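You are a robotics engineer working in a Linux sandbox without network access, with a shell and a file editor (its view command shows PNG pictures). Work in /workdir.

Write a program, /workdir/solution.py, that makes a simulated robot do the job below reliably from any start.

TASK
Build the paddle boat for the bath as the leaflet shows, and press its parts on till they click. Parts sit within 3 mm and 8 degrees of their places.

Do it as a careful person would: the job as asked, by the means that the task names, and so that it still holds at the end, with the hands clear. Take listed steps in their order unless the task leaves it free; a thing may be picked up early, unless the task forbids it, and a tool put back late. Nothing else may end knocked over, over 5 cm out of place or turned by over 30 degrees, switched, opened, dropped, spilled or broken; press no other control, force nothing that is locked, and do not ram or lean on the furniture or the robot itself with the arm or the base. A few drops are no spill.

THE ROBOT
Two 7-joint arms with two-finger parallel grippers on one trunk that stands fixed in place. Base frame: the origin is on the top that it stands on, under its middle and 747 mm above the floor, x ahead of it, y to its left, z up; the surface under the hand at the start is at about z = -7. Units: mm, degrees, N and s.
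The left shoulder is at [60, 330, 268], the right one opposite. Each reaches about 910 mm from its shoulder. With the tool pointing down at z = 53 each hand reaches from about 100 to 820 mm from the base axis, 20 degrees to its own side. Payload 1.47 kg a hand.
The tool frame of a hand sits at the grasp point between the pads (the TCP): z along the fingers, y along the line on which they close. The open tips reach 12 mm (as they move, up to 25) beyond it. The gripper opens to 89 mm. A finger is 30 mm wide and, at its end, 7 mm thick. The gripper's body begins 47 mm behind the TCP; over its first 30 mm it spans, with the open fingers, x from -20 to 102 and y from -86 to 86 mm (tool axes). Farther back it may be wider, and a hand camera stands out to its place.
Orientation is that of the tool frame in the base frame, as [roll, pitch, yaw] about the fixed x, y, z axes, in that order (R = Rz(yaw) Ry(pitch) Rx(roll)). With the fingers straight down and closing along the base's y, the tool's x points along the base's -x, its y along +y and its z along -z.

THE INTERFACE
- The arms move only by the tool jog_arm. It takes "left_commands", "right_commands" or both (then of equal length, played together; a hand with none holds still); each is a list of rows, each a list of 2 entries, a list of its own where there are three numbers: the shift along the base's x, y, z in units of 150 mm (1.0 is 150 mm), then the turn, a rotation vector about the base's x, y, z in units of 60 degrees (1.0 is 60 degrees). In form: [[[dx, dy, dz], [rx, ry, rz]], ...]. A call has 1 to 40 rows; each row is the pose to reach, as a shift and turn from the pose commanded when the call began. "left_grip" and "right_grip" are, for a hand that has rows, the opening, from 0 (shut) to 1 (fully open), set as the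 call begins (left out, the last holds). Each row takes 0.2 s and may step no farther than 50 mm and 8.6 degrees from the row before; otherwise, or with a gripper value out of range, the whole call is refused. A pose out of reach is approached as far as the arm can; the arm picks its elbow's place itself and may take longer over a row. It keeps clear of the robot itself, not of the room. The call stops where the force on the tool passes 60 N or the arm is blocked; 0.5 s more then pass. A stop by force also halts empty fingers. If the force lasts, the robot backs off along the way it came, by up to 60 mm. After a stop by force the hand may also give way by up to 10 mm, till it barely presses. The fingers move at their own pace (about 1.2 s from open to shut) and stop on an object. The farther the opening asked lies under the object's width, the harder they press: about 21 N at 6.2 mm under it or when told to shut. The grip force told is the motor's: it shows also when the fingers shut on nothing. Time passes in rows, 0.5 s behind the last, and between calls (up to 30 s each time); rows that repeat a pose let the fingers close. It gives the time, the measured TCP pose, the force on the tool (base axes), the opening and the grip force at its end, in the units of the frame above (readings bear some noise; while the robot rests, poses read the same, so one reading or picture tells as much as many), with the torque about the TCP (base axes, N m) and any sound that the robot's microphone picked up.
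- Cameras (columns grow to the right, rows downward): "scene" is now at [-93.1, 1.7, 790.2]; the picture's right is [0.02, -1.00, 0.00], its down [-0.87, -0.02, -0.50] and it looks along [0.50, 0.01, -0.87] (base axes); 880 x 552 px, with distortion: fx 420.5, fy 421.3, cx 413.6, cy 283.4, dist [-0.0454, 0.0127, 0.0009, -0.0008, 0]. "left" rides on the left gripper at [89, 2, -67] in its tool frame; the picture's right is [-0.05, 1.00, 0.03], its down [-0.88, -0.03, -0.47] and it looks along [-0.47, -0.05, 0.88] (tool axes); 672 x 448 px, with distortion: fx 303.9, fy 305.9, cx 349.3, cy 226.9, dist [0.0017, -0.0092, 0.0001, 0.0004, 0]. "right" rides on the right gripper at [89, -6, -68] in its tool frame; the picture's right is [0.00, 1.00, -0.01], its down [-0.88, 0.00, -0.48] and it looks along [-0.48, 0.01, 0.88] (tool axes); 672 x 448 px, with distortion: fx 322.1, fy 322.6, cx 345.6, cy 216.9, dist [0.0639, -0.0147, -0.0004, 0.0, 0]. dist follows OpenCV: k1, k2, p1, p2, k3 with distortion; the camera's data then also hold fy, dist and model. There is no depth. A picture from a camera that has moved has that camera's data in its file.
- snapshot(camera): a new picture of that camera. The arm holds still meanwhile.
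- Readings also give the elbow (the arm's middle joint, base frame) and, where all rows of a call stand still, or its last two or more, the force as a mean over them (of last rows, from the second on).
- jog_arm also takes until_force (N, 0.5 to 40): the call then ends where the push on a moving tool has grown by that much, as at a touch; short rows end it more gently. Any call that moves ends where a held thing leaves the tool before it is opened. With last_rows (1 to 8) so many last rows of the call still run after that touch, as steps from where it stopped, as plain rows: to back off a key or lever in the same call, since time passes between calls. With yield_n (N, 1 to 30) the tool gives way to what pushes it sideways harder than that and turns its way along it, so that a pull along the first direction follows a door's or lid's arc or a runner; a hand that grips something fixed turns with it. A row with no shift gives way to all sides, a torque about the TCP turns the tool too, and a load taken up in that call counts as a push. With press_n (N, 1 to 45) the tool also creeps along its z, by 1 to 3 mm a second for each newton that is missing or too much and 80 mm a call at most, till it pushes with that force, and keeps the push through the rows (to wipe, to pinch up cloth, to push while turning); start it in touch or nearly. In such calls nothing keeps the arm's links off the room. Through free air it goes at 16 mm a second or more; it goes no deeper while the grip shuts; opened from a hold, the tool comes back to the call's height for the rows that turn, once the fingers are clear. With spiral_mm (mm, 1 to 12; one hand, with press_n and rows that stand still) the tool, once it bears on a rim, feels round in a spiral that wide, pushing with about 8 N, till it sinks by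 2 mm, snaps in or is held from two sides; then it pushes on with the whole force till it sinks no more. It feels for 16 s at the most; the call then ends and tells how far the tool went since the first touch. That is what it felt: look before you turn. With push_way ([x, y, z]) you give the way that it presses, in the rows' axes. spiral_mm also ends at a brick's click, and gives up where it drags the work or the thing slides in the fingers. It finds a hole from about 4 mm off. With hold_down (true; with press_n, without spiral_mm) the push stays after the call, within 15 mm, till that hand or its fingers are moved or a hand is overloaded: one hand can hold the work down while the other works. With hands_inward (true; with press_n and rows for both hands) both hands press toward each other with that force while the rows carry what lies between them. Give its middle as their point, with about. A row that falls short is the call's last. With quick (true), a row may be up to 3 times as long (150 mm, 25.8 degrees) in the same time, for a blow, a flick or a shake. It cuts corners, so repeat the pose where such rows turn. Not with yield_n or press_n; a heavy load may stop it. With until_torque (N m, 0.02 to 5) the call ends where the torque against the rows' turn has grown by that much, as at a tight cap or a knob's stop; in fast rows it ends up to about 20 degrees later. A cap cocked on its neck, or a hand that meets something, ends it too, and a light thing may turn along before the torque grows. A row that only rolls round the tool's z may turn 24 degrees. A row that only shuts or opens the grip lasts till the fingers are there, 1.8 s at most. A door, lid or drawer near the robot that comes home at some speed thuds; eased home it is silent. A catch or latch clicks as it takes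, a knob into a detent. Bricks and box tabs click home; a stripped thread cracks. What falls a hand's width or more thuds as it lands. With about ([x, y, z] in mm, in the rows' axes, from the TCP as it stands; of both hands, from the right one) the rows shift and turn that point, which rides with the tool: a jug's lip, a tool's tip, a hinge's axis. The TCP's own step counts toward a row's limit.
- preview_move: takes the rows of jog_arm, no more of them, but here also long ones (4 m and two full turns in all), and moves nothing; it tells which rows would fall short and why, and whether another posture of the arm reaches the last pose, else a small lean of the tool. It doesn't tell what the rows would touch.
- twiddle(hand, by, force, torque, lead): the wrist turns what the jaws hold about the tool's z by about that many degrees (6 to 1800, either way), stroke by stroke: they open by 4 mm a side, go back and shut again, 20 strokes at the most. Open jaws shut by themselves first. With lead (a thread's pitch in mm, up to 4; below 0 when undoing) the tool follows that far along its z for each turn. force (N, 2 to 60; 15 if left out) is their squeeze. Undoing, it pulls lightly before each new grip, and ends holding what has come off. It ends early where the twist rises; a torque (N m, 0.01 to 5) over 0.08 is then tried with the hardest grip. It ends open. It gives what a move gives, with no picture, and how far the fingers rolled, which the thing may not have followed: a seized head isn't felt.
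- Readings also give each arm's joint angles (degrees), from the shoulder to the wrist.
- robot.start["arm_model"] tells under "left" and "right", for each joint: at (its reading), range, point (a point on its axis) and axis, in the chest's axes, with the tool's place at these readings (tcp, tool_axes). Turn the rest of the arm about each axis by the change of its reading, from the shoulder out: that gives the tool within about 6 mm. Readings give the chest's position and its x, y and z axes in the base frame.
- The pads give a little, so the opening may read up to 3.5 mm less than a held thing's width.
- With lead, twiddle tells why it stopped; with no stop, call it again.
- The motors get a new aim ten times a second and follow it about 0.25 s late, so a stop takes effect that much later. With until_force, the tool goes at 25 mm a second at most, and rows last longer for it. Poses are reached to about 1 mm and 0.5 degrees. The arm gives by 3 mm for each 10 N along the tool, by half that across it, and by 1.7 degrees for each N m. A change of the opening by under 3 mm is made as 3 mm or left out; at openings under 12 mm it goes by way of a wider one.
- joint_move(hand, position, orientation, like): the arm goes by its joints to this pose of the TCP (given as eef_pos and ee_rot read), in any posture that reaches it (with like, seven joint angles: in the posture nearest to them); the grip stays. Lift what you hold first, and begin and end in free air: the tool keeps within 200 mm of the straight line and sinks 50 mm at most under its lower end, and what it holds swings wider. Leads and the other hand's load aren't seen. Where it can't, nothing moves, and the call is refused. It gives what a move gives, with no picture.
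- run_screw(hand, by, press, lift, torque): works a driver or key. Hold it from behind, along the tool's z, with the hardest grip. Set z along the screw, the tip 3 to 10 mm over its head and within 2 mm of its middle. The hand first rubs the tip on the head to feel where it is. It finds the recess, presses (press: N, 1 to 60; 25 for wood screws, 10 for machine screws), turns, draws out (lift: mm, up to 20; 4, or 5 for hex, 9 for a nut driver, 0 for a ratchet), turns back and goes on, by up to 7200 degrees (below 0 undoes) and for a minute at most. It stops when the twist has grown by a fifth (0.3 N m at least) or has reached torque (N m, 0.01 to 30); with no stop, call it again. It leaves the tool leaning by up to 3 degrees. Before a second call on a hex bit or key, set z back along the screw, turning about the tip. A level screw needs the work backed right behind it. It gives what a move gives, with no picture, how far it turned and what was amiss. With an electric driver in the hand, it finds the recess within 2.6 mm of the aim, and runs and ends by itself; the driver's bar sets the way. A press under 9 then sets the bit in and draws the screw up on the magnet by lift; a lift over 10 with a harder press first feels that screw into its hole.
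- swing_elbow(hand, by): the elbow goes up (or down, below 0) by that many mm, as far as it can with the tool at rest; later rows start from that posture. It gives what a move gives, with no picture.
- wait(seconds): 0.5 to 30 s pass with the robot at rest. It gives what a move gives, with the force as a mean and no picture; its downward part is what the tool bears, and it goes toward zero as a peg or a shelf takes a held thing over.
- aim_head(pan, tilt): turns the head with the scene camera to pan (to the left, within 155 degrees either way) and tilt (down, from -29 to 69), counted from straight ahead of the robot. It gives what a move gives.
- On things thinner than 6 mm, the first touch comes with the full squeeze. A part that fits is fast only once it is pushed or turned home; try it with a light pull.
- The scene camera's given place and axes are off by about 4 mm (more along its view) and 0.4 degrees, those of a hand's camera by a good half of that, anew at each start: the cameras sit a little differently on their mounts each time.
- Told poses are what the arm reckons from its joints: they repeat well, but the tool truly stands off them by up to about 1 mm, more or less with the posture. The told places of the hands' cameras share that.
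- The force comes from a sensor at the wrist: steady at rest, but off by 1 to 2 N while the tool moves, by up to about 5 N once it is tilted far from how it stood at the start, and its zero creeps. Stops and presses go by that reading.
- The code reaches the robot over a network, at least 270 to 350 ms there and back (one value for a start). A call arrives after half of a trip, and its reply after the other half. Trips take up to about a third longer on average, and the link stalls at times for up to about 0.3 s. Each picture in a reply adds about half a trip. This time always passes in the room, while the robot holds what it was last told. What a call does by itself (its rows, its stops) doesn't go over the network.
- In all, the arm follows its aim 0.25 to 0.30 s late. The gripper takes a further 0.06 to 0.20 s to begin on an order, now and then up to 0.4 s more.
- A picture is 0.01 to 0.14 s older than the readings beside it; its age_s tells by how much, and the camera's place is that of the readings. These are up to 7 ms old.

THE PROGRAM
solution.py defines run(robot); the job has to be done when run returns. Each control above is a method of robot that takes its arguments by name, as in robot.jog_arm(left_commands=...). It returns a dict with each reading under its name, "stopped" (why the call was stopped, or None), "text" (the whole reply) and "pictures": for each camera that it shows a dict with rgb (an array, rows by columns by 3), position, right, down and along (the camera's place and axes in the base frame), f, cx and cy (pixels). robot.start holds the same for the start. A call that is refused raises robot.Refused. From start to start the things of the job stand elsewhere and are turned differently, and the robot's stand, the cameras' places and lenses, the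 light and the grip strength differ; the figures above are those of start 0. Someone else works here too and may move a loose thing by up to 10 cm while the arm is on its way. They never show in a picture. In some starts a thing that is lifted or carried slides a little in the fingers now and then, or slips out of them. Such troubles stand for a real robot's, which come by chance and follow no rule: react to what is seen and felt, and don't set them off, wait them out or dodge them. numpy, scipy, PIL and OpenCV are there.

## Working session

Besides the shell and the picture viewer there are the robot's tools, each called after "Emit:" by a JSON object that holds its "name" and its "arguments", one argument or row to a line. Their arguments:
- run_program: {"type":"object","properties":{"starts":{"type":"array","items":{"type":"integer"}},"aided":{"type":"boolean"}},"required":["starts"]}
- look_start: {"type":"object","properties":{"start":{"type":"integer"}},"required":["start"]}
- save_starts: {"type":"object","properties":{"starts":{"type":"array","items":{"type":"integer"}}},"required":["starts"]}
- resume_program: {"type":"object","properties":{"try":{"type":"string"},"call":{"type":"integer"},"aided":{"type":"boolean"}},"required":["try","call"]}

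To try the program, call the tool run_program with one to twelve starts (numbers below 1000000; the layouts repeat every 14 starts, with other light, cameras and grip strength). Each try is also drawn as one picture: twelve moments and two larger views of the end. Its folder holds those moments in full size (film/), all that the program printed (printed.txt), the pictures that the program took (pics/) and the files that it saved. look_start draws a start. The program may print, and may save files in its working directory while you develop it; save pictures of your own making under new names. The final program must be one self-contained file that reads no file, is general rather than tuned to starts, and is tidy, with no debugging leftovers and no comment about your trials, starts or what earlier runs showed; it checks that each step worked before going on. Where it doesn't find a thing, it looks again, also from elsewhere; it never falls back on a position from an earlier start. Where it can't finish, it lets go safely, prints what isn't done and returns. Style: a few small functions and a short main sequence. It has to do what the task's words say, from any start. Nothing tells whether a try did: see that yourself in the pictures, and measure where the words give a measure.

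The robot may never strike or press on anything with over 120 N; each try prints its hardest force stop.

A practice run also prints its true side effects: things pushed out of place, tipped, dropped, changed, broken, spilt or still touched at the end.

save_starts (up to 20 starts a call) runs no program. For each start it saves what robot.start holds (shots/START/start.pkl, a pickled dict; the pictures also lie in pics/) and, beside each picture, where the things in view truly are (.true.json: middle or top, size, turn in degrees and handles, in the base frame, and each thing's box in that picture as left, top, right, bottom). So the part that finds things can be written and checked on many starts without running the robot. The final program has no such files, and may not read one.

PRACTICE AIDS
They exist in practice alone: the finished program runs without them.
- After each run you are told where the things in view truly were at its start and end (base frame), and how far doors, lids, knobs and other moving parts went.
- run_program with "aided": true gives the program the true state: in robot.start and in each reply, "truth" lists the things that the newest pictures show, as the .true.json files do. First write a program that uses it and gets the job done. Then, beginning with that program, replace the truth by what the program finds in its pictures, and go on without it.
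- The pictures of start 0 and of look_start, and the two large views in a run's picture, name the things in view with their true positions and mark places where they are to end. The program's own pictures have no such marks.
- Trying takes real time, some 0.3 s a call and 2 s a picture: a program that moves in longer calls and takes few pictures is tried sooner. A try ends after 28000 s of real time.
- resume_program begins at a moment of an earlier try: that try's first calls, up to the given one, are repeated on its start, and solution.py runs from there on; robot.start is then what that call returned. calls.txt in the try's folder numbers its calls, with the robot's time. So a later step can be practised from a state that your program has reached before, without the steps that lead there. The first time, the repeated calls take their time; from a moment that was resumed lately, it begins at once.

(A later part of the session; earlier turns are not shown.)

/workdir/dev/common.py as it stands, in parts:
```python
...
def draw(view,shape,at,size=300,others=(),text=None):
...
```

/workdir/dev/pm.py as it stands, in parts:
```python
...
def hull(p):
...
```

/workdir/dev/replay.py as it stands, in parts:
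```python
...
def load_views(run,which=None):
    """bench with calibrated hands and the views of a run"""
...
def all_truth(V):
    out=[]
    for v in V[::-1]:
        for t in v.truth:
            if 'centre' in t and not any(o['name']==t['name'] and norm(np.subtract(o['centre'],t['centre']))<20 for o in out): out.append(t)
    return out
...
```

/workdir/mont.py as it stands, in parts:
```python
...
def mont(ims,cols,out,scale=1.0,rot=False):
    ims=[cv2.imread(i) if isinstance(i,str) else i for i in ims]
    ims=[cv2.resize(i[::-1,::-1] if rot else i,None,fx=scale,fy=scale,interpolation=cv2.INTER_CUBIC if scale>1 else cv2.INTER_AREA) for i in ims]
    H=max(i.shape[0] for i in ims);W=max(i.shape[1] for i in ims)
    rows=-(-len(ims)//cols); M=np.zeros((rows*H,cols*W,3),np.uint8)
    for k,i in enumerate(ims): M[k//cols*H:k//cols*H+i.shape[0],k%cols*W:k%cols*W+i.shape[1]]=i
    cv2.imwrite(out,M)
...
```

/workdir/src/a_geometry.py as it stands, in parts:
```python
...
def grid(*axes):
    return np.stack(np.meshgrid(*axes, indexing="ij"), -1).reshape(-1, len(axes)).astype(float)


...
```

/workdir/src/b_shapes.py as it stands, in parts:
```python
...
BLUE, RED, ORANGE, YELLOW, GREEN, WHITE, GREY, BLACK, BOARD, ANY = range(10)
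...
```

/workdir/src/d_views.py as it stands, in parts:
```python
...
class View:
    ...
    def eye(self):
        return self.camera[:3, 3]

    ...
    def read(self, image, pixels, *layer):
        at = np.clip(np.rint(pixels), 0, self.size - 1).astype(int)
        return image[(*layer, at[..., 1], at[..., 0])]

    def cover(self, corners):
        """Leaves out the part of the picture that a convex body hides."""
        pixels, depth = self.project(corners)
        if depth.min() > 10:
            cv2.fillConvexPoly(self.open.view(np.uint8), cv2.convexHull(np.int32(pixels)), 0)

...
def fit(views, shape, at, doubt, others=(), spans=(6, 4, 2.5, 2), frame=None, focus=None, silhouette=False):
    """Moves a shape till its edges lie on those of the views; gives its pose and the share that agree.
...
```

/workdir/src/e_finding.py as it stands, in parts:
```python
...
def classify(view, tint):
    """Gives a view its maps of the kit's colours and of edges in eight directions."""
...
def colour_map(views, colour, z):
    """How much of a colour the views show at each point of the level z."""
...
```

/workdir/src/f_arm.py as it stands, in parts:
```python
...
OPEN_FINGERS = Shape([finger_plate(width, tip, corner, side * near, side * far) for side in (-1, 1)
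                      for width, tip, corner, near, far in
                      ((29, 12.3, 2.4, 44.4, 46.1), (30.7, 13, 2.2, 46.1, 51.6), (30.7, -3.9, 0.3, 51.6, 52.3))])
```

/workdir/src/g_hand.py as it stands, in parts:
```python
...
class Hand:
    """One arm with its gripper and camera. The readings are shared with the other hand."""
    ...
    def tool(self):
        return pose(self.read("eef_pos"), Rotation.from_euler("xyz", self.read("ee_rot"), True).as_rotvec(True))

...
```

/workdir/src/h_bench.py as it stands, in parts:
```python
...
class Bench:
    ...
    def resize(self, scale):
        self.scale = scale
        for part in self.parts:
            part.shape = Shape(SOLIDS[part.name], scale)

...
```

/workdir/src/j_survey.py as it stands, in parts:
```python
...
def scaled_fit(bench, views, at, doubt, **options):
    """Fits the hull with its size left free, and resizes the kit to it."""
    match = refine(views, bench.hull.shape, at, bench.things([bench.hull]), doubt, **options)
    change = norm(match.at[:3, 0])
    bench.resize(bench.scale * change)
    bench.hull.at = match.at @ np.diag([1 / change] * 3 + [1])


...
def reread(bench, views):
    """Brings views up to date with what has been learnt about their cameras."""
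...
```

```bash
cd /workdir && cat src/i_moving.py src/j_survey.py; cat build.sh dev/all.py dev/replay.py dev/recorder.py dev/tail_survey.py dev/common.py
```

```text
# ---------------------------------------------------------------- getting about

PARKED = np.array([-40.0, -30, 0, 130, 0, 60, 0])
JOINT_SWEEP = np.array([1, 1, 0.6, 0.8, 0.45, 0.45, 0.2])
DOWN = pose(turn=(0, 180, 0))


def cheapest(costs, extra, patience=150):
    """The index with the least sum of its cost and of an extra cost that is dear to compute, and that sum."""
    best, least = None, np.inf
    for i in np.argsort(costs):
        patience -= best is not None
        if costs[i] >= least or patience < 0:
            break
        total = costs[i] + extra(i)
        if total < least:
            best, least = i, total
    return best, least


def carried_boxes(hand):
    boxes = hand_boxes(hand.width, hand.width)
    if hand.held is None:
        return boxes
    corners = apply(inverse(hand.grasp), hand.held.shape.corners)
    corners[:, 1] = np.abs(corners[:, 1])
    return np.r_[boxes, [[corners.min(0) * [1, 0, 1], corners.max(0)]]]


def route(bench, hand, goal):
    """Postures that lead to a goal, each in a straight line of the joints from the last and clear of all."""
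    arm, space, boxes = hand.arm, Space(bench, hand, hand.other.posture), carried_boxes(hand)
    ends = np.array([hand.posture, goal, (hand.posture + goal) / 2])
    raised = [arm.solve(pose(UP * z) @ arm.forward(ends)[0], ends)[0] for z in (40, 110, 210, 320)]
    folded = np.where([1, 0, 0, 0, 0, 0, 1], ends, PARKED)
    stops = np.r_[ends, np.clip(np.concatenate([*raised, folded]), arm.low, arm.high)]

    def gaps(postures):
        return (space.gaps(*pair, boxes) for pair in zip(arm.forward(postures)[0], arm.balls(postures)))

    def blocked(a, b):
        needed = np.min([[15, 12, 55, 40]] + [at_ends[k] - 3 for k in (a, b) if k < 2], axis=0)
        count = int(np.abs((stops[a] - stops[b]) * JOINT_SWEEP).max() / 1.5) + 3
        return any((gap < needed).any() for gap in gaps(np.linspace(stops[a], stops[b], count)))

    at_ends, lengths = list(gaps(ends[:2])), cdist(stops * JOINT_SWEEP, stops * JOINT_SWEEP) + 25
    while (before := dijkstra(lengths, indices=0, return_predecessors=True)[1])[1] >= 0:
        path = [1]
        while path[0]:
            path.insert(0, before[path[0]])
        leg = next((leg for leg in zip(path, path[1:]) if blocked(*leg)), None)
        if leg is None:
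            return stops[path]
        lengths[leg] = 0
    raise Failed(f"no free way for the {hand.name} arm")


def travel(bench, hand, goal):
    if np.abs(goal - hand.posture).max() < 0.5:
        return
    for start, stop in itertools.pairwise(route(bench, hand, goal)):
        for posture in np.linspace(start, stop, int(np.abs(stop - start)[:6].max() / 60) + 2)[1:]:
            hand.swing(posture)


def park(bench, hand):
    if np.abs(hand.posture - PARKED).max() > 10:
        travel(bench, hand, PARKED)


def viewpoint(bench, hand, point, distance, near, unlike):
    """The best posture from which a hand's camera sees a point, and its cost."""
    yaw, tilt, farther = grid(range(0, 360, 20), [-10, 8, 28, 48, 66], [1, 1.3, 1.8]).T
    tools = np.array([pose(point) @ yawed(a) @ DOWN @ pose(turn=(0, t, 0)) @
                      pose(-apply(hand.mount, UP * distance * k)) for a, t, k in zip(yaw, tilt, farther)])
    postures, miss = hand.arm.solve(tools)
    cameras, balls = tools @ hand.mount, hand.arm.balls(postures)
    costs = ((tilt - 28) / 14) ** 2 + 50 * (farther - 1) + hand.arm.strain(postures)
    costs += 0.15 * norm((postures - (hand.posture if near is None else near)) * JOINT_SWEEP, axis=1)
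    for eye in unlike:
        costs += 40 * np.exp(-(norm(unit(point - eye) - cameras[:, :3, 2], axis=1) / 0.4) ** 2)
    space, boxes = Space(bench, hand, PARKED), hand_boxes(0, FULL_OPENING)
    screens = [(shape, at) for shape, at in bench.things() if norm(apply(at, shape.middle) - point) > 20]

    def trouble(i):
        clear = (space.gaps(tools[i], balls[i], boxes) > [20, 15, 58, 43]).all()
        return 30 * hidden(cameras[i, :3, 3], point[None], screens)[0] if clear else np.inf

    best, cost = cheapest(np.where(miss < 1, costs, np.inf), trouble)
    return cost, hand, postures[best]


def look_at(bench, point, distance, hands=None, near=None, unlike=()):
    """A picture of a point, by the hand that gets there best, and from another side than some eyes."""
    options = [viewpoint(bench, hand, point, distance, near, unlike) for hand in hands or bench.hands]
    cost, hand, posture = min(options, key=lambda option: option[0])
    if cost == np.inf:
        raise Failed("no place to look from")
    park(bench, hand.other)
    travel(bench, hand, posture)
    return hand.picture()


# ---------------------------------------------------------------- the first look round

def scaled_fit(bench, views, at, doubt, **options):
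    """Fits the hull with its size left free, and resizes the kit to it."""
    match = refine(views, bench.hull.shape, at, bench.things([bench.hull]), doubt, **options)
    change = norm(match.at[:3, 0])
    bench.resize(bench.scale * change)
    bench.hull.at = match.at @ np.diag([1 / change] * 3 + [1])


def find_hull(bench, views):
    hull, found = bench.hull, []
    for place in blobs(views, BLUE, 30, hull.shape.radius)[:2]:
        near = best_views(views, place, [], 4)
        found += [(refine(near, hull.shape, at, [], (8, 8, 4, 1, 1, 5, 4), spans=(14, 10, 7, 5, 3, 2)), near)
                  for at in guesses(near, hull, hull.kind.rests, place, [3])]
    match, near = max(found, key=lambda pair: pair[0].share, default=(None, None))
    if match is None or match.share < 0.3:
        raise Failed("the hull is not to be seen")
    scaled_fit(bench, near, match.at, (4, 4, 4, 1, 1, 3, 3))


def find_board(bench, views):
    """The board is the patch of its colour that comes nearest to its size."""
    level, boxes = bench.hull.at[2, 3], []
    shown = colour_map(views, BOARD, level)
    for least in (0.3, 0.45, 0.6, 0.75):
        labels = ndimage.label(ndimage.binary_opening(shown > least, np.ones((4, 4))))[0]
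        large = np.flatnonzero(np.bincount(labels.ravel())[1:] > 4000) + 1
        boxes += [cv2.minAreaRect(np.float32(grid(MAP_X, MAP_Y)[labels.ravel() == k])) for k in large]
    misfit = [np.abs(np.sort(size)[::-1] - BOARD_SIZE[:2]).max() for _, size, _ in boxes]
    if min(misfit, default=np.inf) > 60:
        raise Failed("the board is not to be seen")
    middle, size, angle = boxes[np.argmin(misfit)]
    stretch = np.diag([*(np.sort(size)[::-1] + 2) / BOARD_SIZE[:2], 1, 1])
    bench.board = pose((*middle, level)) @ yawed(angle + 90 * (size[0] < size[1])) @ stretch


def find_leaflet(bench, views):
    """The leaflet leans back from one of the board's long edges; its print tells which."""
    def printed(at):
        points = apply(at, LEAFLET.skin[::8])
        seen = [(view, view.project(points)[0]) for view in views]
        return np.concatenate([view.read(view.edges.max(0), px[view.shows(px)]) for view, px in seen] + [[0]]).mean()

    yaw = np.degrees(np.arctan2(bench.board[1, 0], bench.board[0, 0]))
    at = max((pose(bench.board[:3, 3]) @ yawed(yaw + side) @ pose((0, 188, -1.5)) for side in (0, 180)), key=printed)
    fits = [fit(views, LEAFLET, at @ pose(shift), (15, 8, 1, 0, 0, 2, 3),
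                spans=(16, 12, 8, 5, 3, 2), frame=at, silhouette=True)
            for shift in grid([-16, 0, 16], [-10, 0, 10], [0])]
    fitted, share = max(fits, key=lambda pair: pair[1])
    bench.leaflet = fitted if share > 0.3 else at


def overview(bench):
    """Pictures from high above the whole table; leaves both hands parked."""
    views = []
    for hand in bench.hands:
        hand.jog(UP * max(330 - hand.tool[2, 3], 0), opening=FULL_OPENING)
    park(bench, bench.hands[1])
    for hand in bench.hands:
        for swivel in (62, 30, -2, PARKED[0]):
            travel(bench, hand, np.r_[swivel, PARKED[1:]])
            views.append(hand.picture())
    return views


def reread(bench, views):
    """Brings views up to date with what has been learnt about their cameras."""
    for view in views:
        view.camera = view.tool @ view.hand.mount
    find_hull(bench, views)
    for hand in bench.hands:
        hand.tint = board_tint([view for view in views if view.hand is hand], bench.hull.at[:3, 3])
    for view in views:
        classify(view, view.hand.tint)


def sweep(bench):
    """Closer pictures of the board and of the table round it."""
    points = apply(bench.board, grid([-300, -100, 100, 300], [-120, 120], [0]))
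    return [look_at(bench, point, 300) for point in sorted(points, key=lambda p: p[1])]


def measure_hull(bench):
    """Close pictures from three sides give the kit's size and the board's height."""
    views = []
    for _ in range(3):
        views.append(look_at(bench, bench.hull.middle, 215, unlike=[view.eye for view in views]))
    scaled_fit(bench, views, bench.hull.at, (4, 4, 4, 1, 1, 3, 3), spans=(9, 6, 4, 3, 2, 2))
    bench.board[2, 3] = bench.hull.at[2, 3]
    return views
#!/bin/sh
# build.sh [dev tail files...]
cd /workdir; cat src/*.py "$@" > solution.py; python3 -m py_compile solution.py; rm -rf __pycache__; wc -l solution.py
import glob,os
os.environ.setdefault('OMP_NUM_THREADS','1'); os.environ.setdefault('OPENBLAS_NUM_THREADS','1')
for f in sorted(glob.glob('/workdir/src/*.py'))+['/workdir/dev/common.py']: exec(compile(open(f).read(),f,'exec'))
from truth import truth
np.set_printoptions(suppress=True,precision=2,linewidth=200)
IDS=sorted(int(d) for d in os.listdir('/workdir/shots') if os.path.exists(f'/workdir/shots/{d}/start.pkl'))
exec(open('/workdir/dev/replay.py').read())
def load_log(run):
    d=f'/workdir/runs/{run}'; start,log=pickle.load(open(d+'/log.pkl','rb'))
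    for c,p in start['pictures'].items(): p['rgb']=cv2.imread(f'{d}/pics/000_{c}.png')[...,::-1]
    files=sorted([f for f in glob.glob(d+'/pics/*.png') if not os.path.basename(f).startswith('000')],key=lambda f:int(os.path.basename(f).split('_')[0]))
    snaps=[l for l in log if l[0]=='snapshot']
    assert len(files)==len(snaps),(len(files),len(snaps))
    for f,l in zip(files,snaps): l[2]['file']=f
    return start,log
def with_rgb(reply):
    return {**reply,'pictures':{c:{**p,'rgb':cv2.imread(reply['file'])[...,::-1]} for c,p in reply['pictures'].items()}}
def load_views(run,which=None):
    """bench with calibrated hands and the views of a run"""
    start,log=load_log(run); R=types.SimpleNamespace(start=start); b=Bench(R); V=[]; n=0
    for k,(name,a,reply) in enumerate(log):
        if isinstance(reply,str): continue
        if name=='snapshot':
            if which is None or n in which:
                R.snapshot=lambda camera:with_rgb(reply); v=b.hands[HANDS.index(a['camera'])].picture(); v.truth=reply.get('truth',[]); v.call=k+1; v.n=n; V.append(v)
            n+=1
        else: b.hands[0].readings.update(reply)
    return b,V
def all_truth(V):
    out=[]
    for v in V[::-1]:
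        for t in v.truth:
            if 'centre' in t and not any(o['name']==t['name'] and norm(np.subtract(o['centre'],t['centre']))<20 for o in out): out.append(t)
    return out
class End(BaseException): pass
class Replay:
    class Refused(Exception): pass
    def __init__(s,run,stop=None): s.start,s.log=load_log(run); s.k=0; s.stop=stop or len(s.log)
    def __getattr__(s,name):
        def call(**k):
            if s.k>=s.stop: raise End()
            n,a,reply=s.log[s.k]; s.k+=1
            if n!=name or set(a)!=set(k): print('DIVERGED at',s.k,n,a,name,k); raise End()
            if isinstance(reply,str): raise s.Refused(reply)
            return with_rgb(reply) if n=='snapshot' else reply
        return call


import pickle, time


class Recorder:
    def __init__(self, robot):
        self._r, self.start, self.Refused, self.log = robot, robot.start, robot.Refused, []

    def __getattr__(self, name):
        def call(**k):
            try:
                reply = getattr(self._r, name)(**k)
            except self._r.Refused as e:
                self.log.append((name, k, str(e)))
                raise
            self.log.append((name, k, self.strip(reply)))
            return reply
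        return call

    def strip(self, reply):
        r = dict(reply)
        r['pictures'] = {c: {k: v for k, v in p.items() if k != 'rgb'} for c, p in reply.get('pictures', {}).items()}
        return r

    def save(self):
        pickle.dump((self.strip(self.start), self.log), open('log.pkl', 'wb'))


def run(robot):
    robot = Recorder(robot)
    try:
        bench = Bench(robot)
        views = overview(bench)
        reread(bench, views)
        find_board(bench, views)
        find_leaflet(bench, views)
        print('hull', bench.hull.middle.round(1), round(bench.scale * 252.3, 1), 'board', bench.board[:3, 3].round(), 'leaflet', bench.leaflet[:3, 3].round())
        views += sweep(bench)
        views += measure_hull(bench)
        print('hull', bench.hull.middle.round(1), round(bench.scale * 252.3, 1))
    finally:
        robot.save()
import sys,glob,pickle,types,time
sys.path.insert(0,'/workdir')
from mont import mont
NAMES={'boat hull':'hull','ballast block':'ballast','paddle wheel':'wheel','life ring':'ring','boat cabin':'cabin','axle clip':'clip','deck vent':'vent','wheelhouse':'wheelhouse','smokestack':'stack','wheelhouse roof':'roof','smokestack crown':'crown','duck captain':'duck','boat mast':'mast','boat flag':'flag'}
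def draw(view,shape,at,size=300,others=(),text=None):
    pts,n,w=outline(view,shape,at,others); px=view.project(apply(at,pts))[0]
    if len(px)<3: return np.zeros((size,size,3),np.uint8)
    c=(px.min(0)+px.max(0))/2; r=(px.max(0)-px.min(0)).max()*0.6+4; k=size/2/r
    M=np.array([[k,0,size/2-k*c[0]],[0,k,size/2-k*c[1]]])
    im=cv2.warpAffine(view.rgb[...,::-1].copy(),M,(size,size),flags=cv2.INTER_CUBIC)
    for p in px*k+M[:,2]: cv2.circle(im,(int(round(p[0])),int(round(p[1]))),1 if size>250 else 0,(255,0,255),-1)
    if text: cv2.putText(im,text,(2,12),0,0.4,(0,0,0),3); cv2.putText(im,text,(2,12),0,0.4,(255,255,255),1)
    return im
```

View /workdir/start0/pics/000_scene.png

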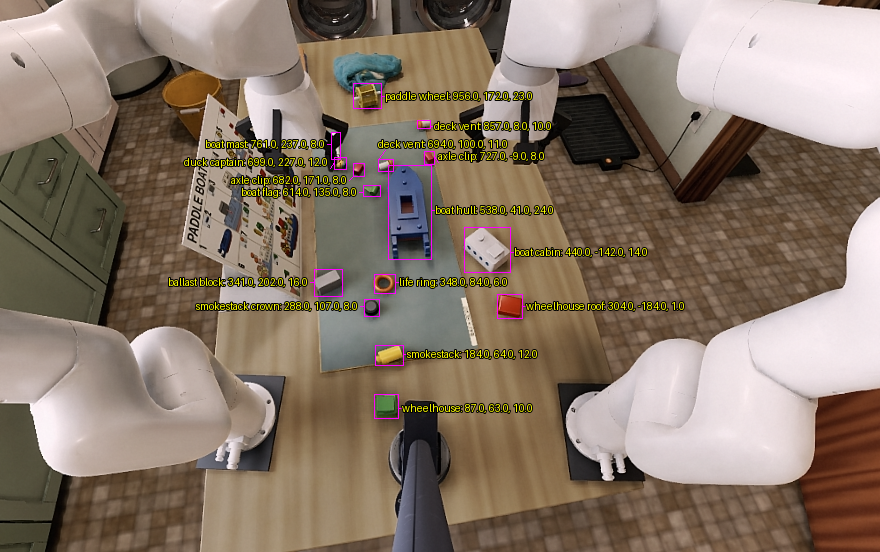

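```bash
cd /workdir && cat mont.py truth.py dev/fake.py && cat > dev/t14.py <<'E'
exec(open('/workdir/dev/all.py').read())
ims=[]
for run in ['010_start2','010_start8','010_start6']:
    b,V=load_views(run,range(8)); reread(b,V)
    m=colour_map(V,BOARD,b.hull.at[2,3]); print(run,[h.tint for h in b.hands],b.hull.middle,b.scale)
    ims.append(np.uint8(255*m[::-1,::-1]))
    cv2.imwrite(f'v/{run}.png',np.vstack([np.hstack([cv2.resize(v.rgb[...,::-1],None,fx=.6,fy=.6) for v in V[k:k+4]]) for k in (0,4)]))
cv2.imwrite('v/a.png',np.hstack(ims))
E
python3 dev/t14.py
```

```text
import cv2,numpy as np,sys
def mont(ims,cols,out,scale=1.0,rot=False):
    ims=[cv2.imread(i) if isinstance(i,str) else i for i in ims]
    ims=[cv2.resize(i[::-1,::-1] if rot else i,None,fx=scale,fy=scale,interpolation=cv2.INTER_CUBIC if scale>1 else cv2.INTER_AREA) for i in ims]
    H=max(i.shape[0] for i in ims);W=max(i.shape[1] for i in ims)
    rows=-(-len(ims)//cols); M=np.zeros((rows*H,cols*W,3),np.uint8)
    for k,i in enumerate(ims): M[k//cols*H:k//cols*H+i.shape[0],k%cols*W:k%cols*W+i.shape[1]]=i
    cv2.imwrite(out,M)
if __name__=='__main__':
    mont(sys.argv[5:],int(sys.argv[2]),sys.argv[1],float(sys.argv[3]),int(sys.argv[4]))
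import json,pickle,numpy as np,glob
def truth(i):
    out=[]
    for c in ('scene','left','right'):
        for t in json.load(open(f'shots/{i}/pics/000_{c}.true.json'))['things']:
            if not any(o['name']==t['name'] and o.get('centre')==t.get('centre') for o in out): out.append(t)
    return out
if __name__=='__main__':
  for i in [0,1,2,3,4,5,6,7,8,10,11,12,13,15,16]:
    d=pickle.load(open(f'shots/{i}/start.pkl','rb'))
    print('==',i,d['left_eef_pos'],d['left_ee_rot'],d['right_eef_pos'],d['right_ee_rot'],d['head pan, tilt'])
    T=sorted(truth(i),key=lambda t:t['name'])
    print('; '.join(f"{t['name'].replace('boat ','')} {[int(x) for x in t['centre']]} t{t.get('tilt')}" for t in T))
class Fake:
    class Refused(Exception): pass
    def __init__(s,i):
        s.start=pickle.load(open(f'/workdir/shots/{i}/start.pkl','rb')); s.s=dict(s.start); C=pose(s.s['chest position']); C[:3,:3]=np.transpose(s.s['chest axes'])
        s.arms={h:Arm(s.s['arm_model'][h],C) for h in HANDS}; s.n=0; s.quiet=True
    def set(s,h,q):
        T=s.arms[h].forward(q)[0][0]; s.s[h+'_joint angles']=list(q); s.s[h+'_eef_pos']=list(T[:3,3]); s.s[h+'_ee_rot']=list(Rotation.from_matrix(T[:3,:3]).as_euler('xyz',True)); s.n+=1
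        return dict(s.s)
    def joint_move(s,hand,position,orientation,like):
        if not s.quiet: print('  jm',hand,np.round(like),np.round(position))
        return s.set(hand,like)
    def jog_arm(s,**k):
        h='left' if 'left_commands' in k else 'right'; r=np.array(k[h+'_commands'][-1]); q=s.s[h+'_joint angles']; T=s.arms[h].forward(q)[0][0]; T2=pose(turn=r[1]*60)@T; T2[:3,3]=T[:3,3]+r[0]*150
        if h+'_grip' in k: s.s[h+'_gripper_width']=88.8*k[h+'_grip']
        return s.set(h,s.arms[h].solve(T2[None],q)[0][0])
    def snapshot(s,camera): return s.start
010_start2 [array([0.88, 1.  , 0.86]), array([0.88, 1.  , 0.87])] [531.4  -60.9   29.41] 0.9296660446806394
010_start8 [array([0.96, 1.  , 0.87]), array([0.94, 1.  , 0.87])] [ 551.25 -260.4    30.57] 1.054426313565058
010_start6 [array([0.98, 1.  , 1.01]), array([1.01, 1.  , 0.96])] [ 540.19 -148.99   24.69] 0.983327859551144
```

View /workdir/v/a.png

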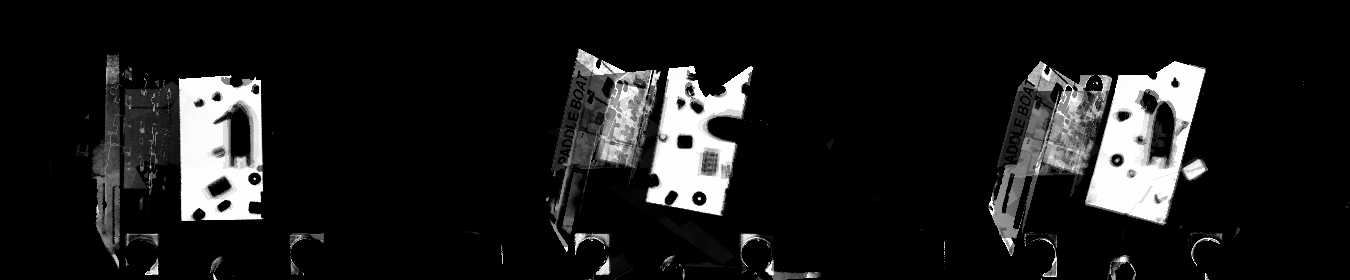

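View /workdir/v/010_start2.png

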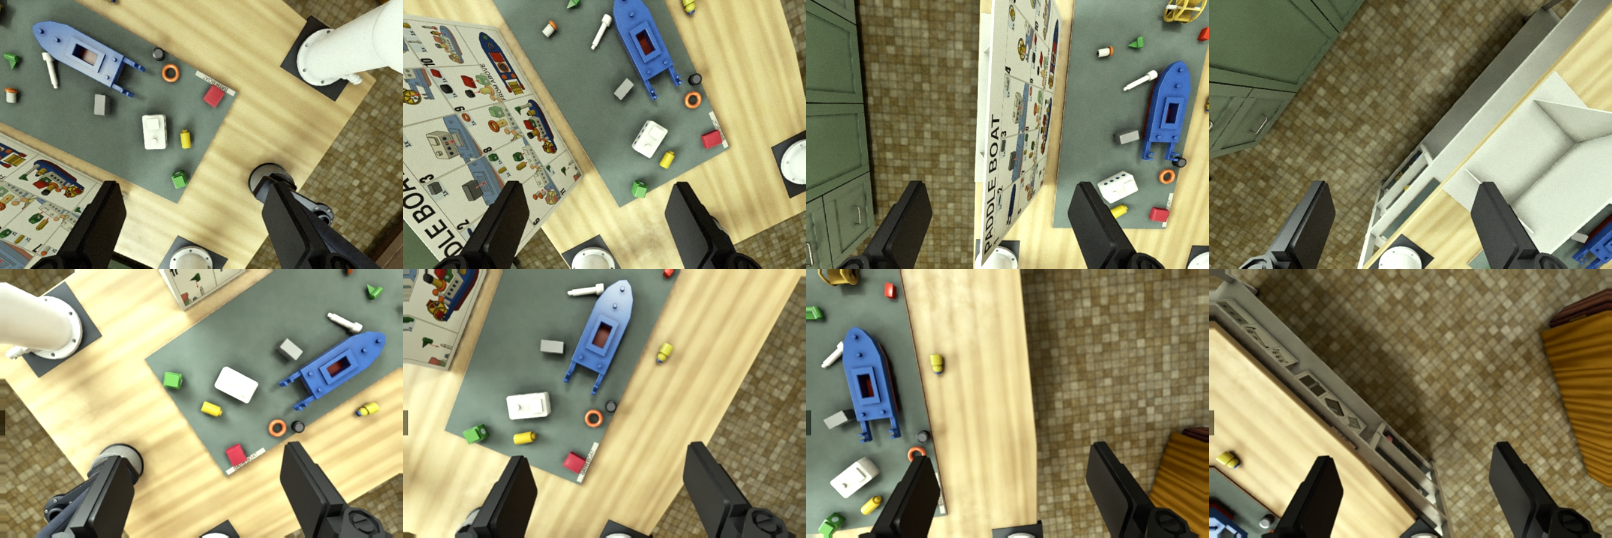

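```bash
cd /workdir && cat > dev/t15.py <<'E'
exec(open('/workdir/dev/all.py').read())
for run in sys.argv[1:]:
    b,V=load_views(run); reread(b,V[:8]); T=all_truth(V); t=[t for t in T if t['name']=='boat hull'][0]
    print(run,t['centre'],t['size'],t['yaw'],t.get('tilt'),'ov',b.hull.middle,b.scale*252.3)
    for h in b.hands: print(h.name,np.array(h.mount_errors).round(1).tolist())
    for v in V[8:]: v.camera=v.tool@v.hand.mount; classify(v,v.hand.tint)
    scaled_fit(b, V[16:], b.hull.at, (4, 4, 4, 1, 1, 3, 3), spans=(9, 6, 4, 3, 2, 2)); print(b.hull.middle,b.scale*252.3,[(v.hand.name,v.eye.round()) for v in V[16:]])
    mont([draw(v,b.hull.shape,b.hull.at,500) for v in V[16:]],3,'v/a.png')
E
python3 dev/t15.py 010_start6
```

```text
010_start6 [536.0, -153.0, 26.0] [249.0, 79.0, 45.0] -9.0 0 ov [ 537.91 -152.51   24.93] 248.88759979103276
left []
right [[1.0, -3.8, 1.8]]
[ 535.16 -152.94   24.16] 251.16432090102742 [('right', array([ 552., -139.,  240.])), ('right', array([ 665., -117.,  199.])), ('right', array([488., -32., 200.]))]
```

View /workdir/v/a.png

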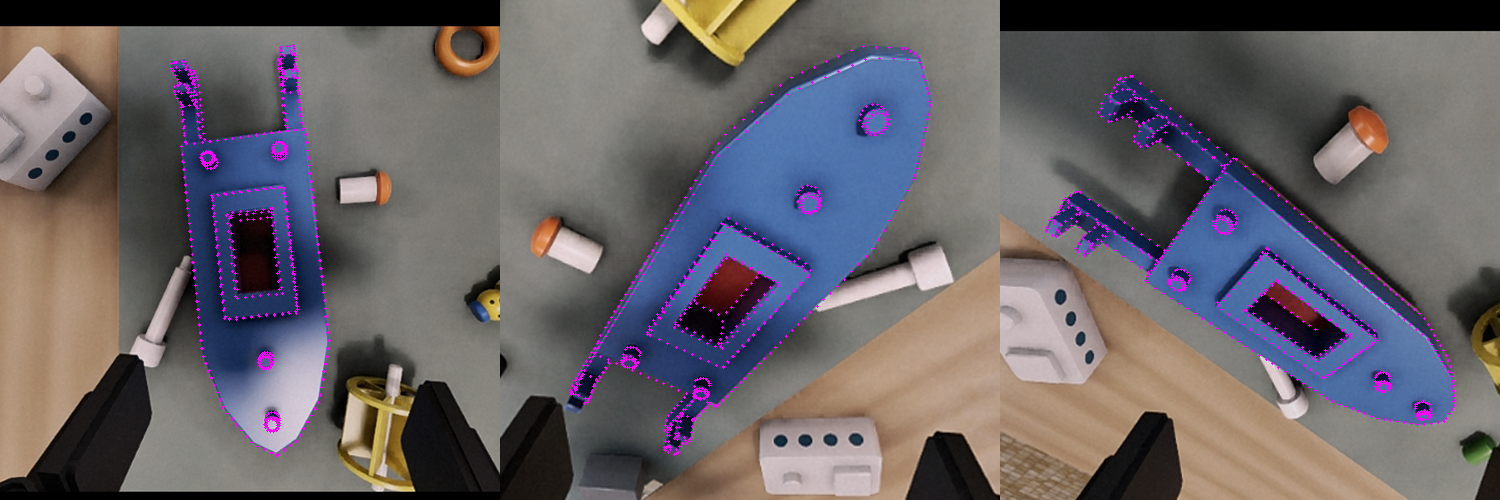

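```bash
cd /workdir && cat > dev/t16.py <<'E'
exec(open('/workdir/dev/all.py').read())
import copy
ims=[]
for run in sorted(os.path.basename(d) for d in glob.glob('runs/009*')+glob.glob('runs/010*')):
    Hand.calibrate=lambda s,v:None
    b,V=load_views(run)
    for h in b.hands:
        W=[v for v in V if v.hand is h]; out=[]
        for S in (W[:4],W[4:],W):
            if not S: continue
            v=copy.copy(S[0]); v.camera=h.told_mount; v.lab=np.mean([w.lab for w in S],0); v.open=np.ones_like(v.open)
            v.cover(grid([-18, 18], [-70, 70], [-42, -24]))
            at,share=fit([v],OPEN_FINGERS,np.eye(4),(4,4,4,0,0,0,0),spans=(16,12,8,5,3,2),silhouette=True)
            out.append(f'{len(S)} {(at[:3,3]-[1.1,0,-2]).round(1)} {share:.2f}')
            if len(out)==1: v.rgb=np.uint8(np.mean([w.rgb for w in S],0)); ims.append(draw(v,OPEN_FINGERS,at,400)[110:290])
        print(run,h.name,out)
mont(ims,4,'v/a.png')
E
python3 dev/t16.py
```

```text
009_start13 left ['4 [-1.  -1.1  3.9] 0.83', '11 [-1.  -1.1  3.9] 0.82', '15 [-1.  -1.1  3.9] 0.83']
009_start13 right ['4 [-2.9 -1.5  2.1] 0.68', '4 [-2.9 -1.5  2.1] 0.68']
009_start4 left ['4 [ 0.1 -1.5  3.1] 0.81', '4 [ 0.1 -1.5  3.1] 0.81']
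009_start4 right ['4 [ 1.1 -1.5 -0.7] 0.77', '11 [ 1.2 -1.4 -0.7] 0.75', '15 [ 1.2 -1.4 -0.7] 0.75']
010_start0 left ['4 [ 0.5 -2.4  2.8] 0.78', '4 [ 0.5 -2.4  2.8] 0.78']
010_start0 right ['4 [-1.   1.4  1. ] 0.79', '11 [-1.   1.5  1. ] 0.80', '15 [-1.   1.4  1. ] 0.80']
010_start1 left ['4 [1.5 0.8 4.3] 0.80', '7 [1.4 0.8 4.3] 0.81', '11 [1.4 0.8 4.3] 0.81']
010_start1 right ['4 [ 1.  -1.8 -2.4] 0.91', '4 [ 1.  -1.8 -2.4] 0.92', '8 [ 1.  -1.8 -2.4] 0.91']
010_start10 left ['4 [-2.5  0.3  7.5] 0.42', '11 [-2.5  0.3  7.5] 0.40', '15 [-2.5  0.3  7.5] 0.40']
010_start10 right ['4 [-0.5  0.7 -0.7] 0.69', '4 [-0.5  0.7 -0.7] 0.69']
010_start11 left ['4 [ 0.1 -0.2  1.5] 0.77', '11 [ 0.1 -0.2  1.5] 0.77', '15 [ 0.1 -0.2  1.5] 0.77']
010_start11 right ['4 [ 1.4 -0.6  0.8] 0.76', '4 [ 1.4 -0.6  0.8] 0.76']
010_start12 left ['4 [-0.4  1.1 -1.8] 0.76', '4 [-0.4  1.1 -1.8] 0.76']
010_start12 right ['4 [0.3 0.1 0.2] 0.80', '11 [0.3 0.1 0.2] 0.81', '15 [0.3 0.1 0.2] 0.81']
010_start2 left ['4 [ 0.5 -2.1  0. ] 0.77', '4 [ 0.5 -2.1  0. ] 0.77']
010_start2 right ['4 [-1.7  0.1  5.8] 0.78', '4 [-1.7  0.1  5.8] 0.78']
010_start3 left ['4 [-2.5 -0.2  4.8] 0.64', '11 [-2.6 -0.3  4.8] 0.66', '15 [-2.5 -0.3  4.8] 0.65']
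010_start3 right ['4 [-2.3  0.7  0.7] 0.73', '4 [-2.3  0.7  0.7] 0.73']
010_start5 left ['4 [ 1.3 -0.6  0.1] 0.78', '11 [ 1.3 -0.6  0. ] 0.81', '15 [ 1.3 -0.6  0. ] 0.81']
010_start5 right ['4 [-3.8  0.9  3.1] 0.40', '4 [-3.8  0.9  3.1] 0.40']
010_start6 left ['4 [-0.8  0.3  5.9] 0.49', '4 [-0.8  0.3  5.9] 0.49']
010_start6 right ['4 [-3.4 -0.9  6.9] 0.41', '11 [-3.2 -0.7  7.1] 0.38', '15 [-3.2 -0.7  7.1] 0.39']
010_start7 left ['4 [ 1.7 -1.5 -2.6] 0.78', '11 [ 1.7 -1.5 -2.6] 0.80', '15 [ 1.7 -1.5 -2.6] 0.78']
010_start7 right ['4 [-0.2  0.1  1.9] 0.79', '4 [-0.2  0.1  1.9] 0.79']
010_start8 left ['4 [-0.8  1.7  4.3] 0.42', '4 [-0.8  1.7  4.3] 0.42']
010_start8 right ['4 [-0.1  0.4  1.9] 0.81', '4 [-0.1  0.4  1.9] 0.81']
```

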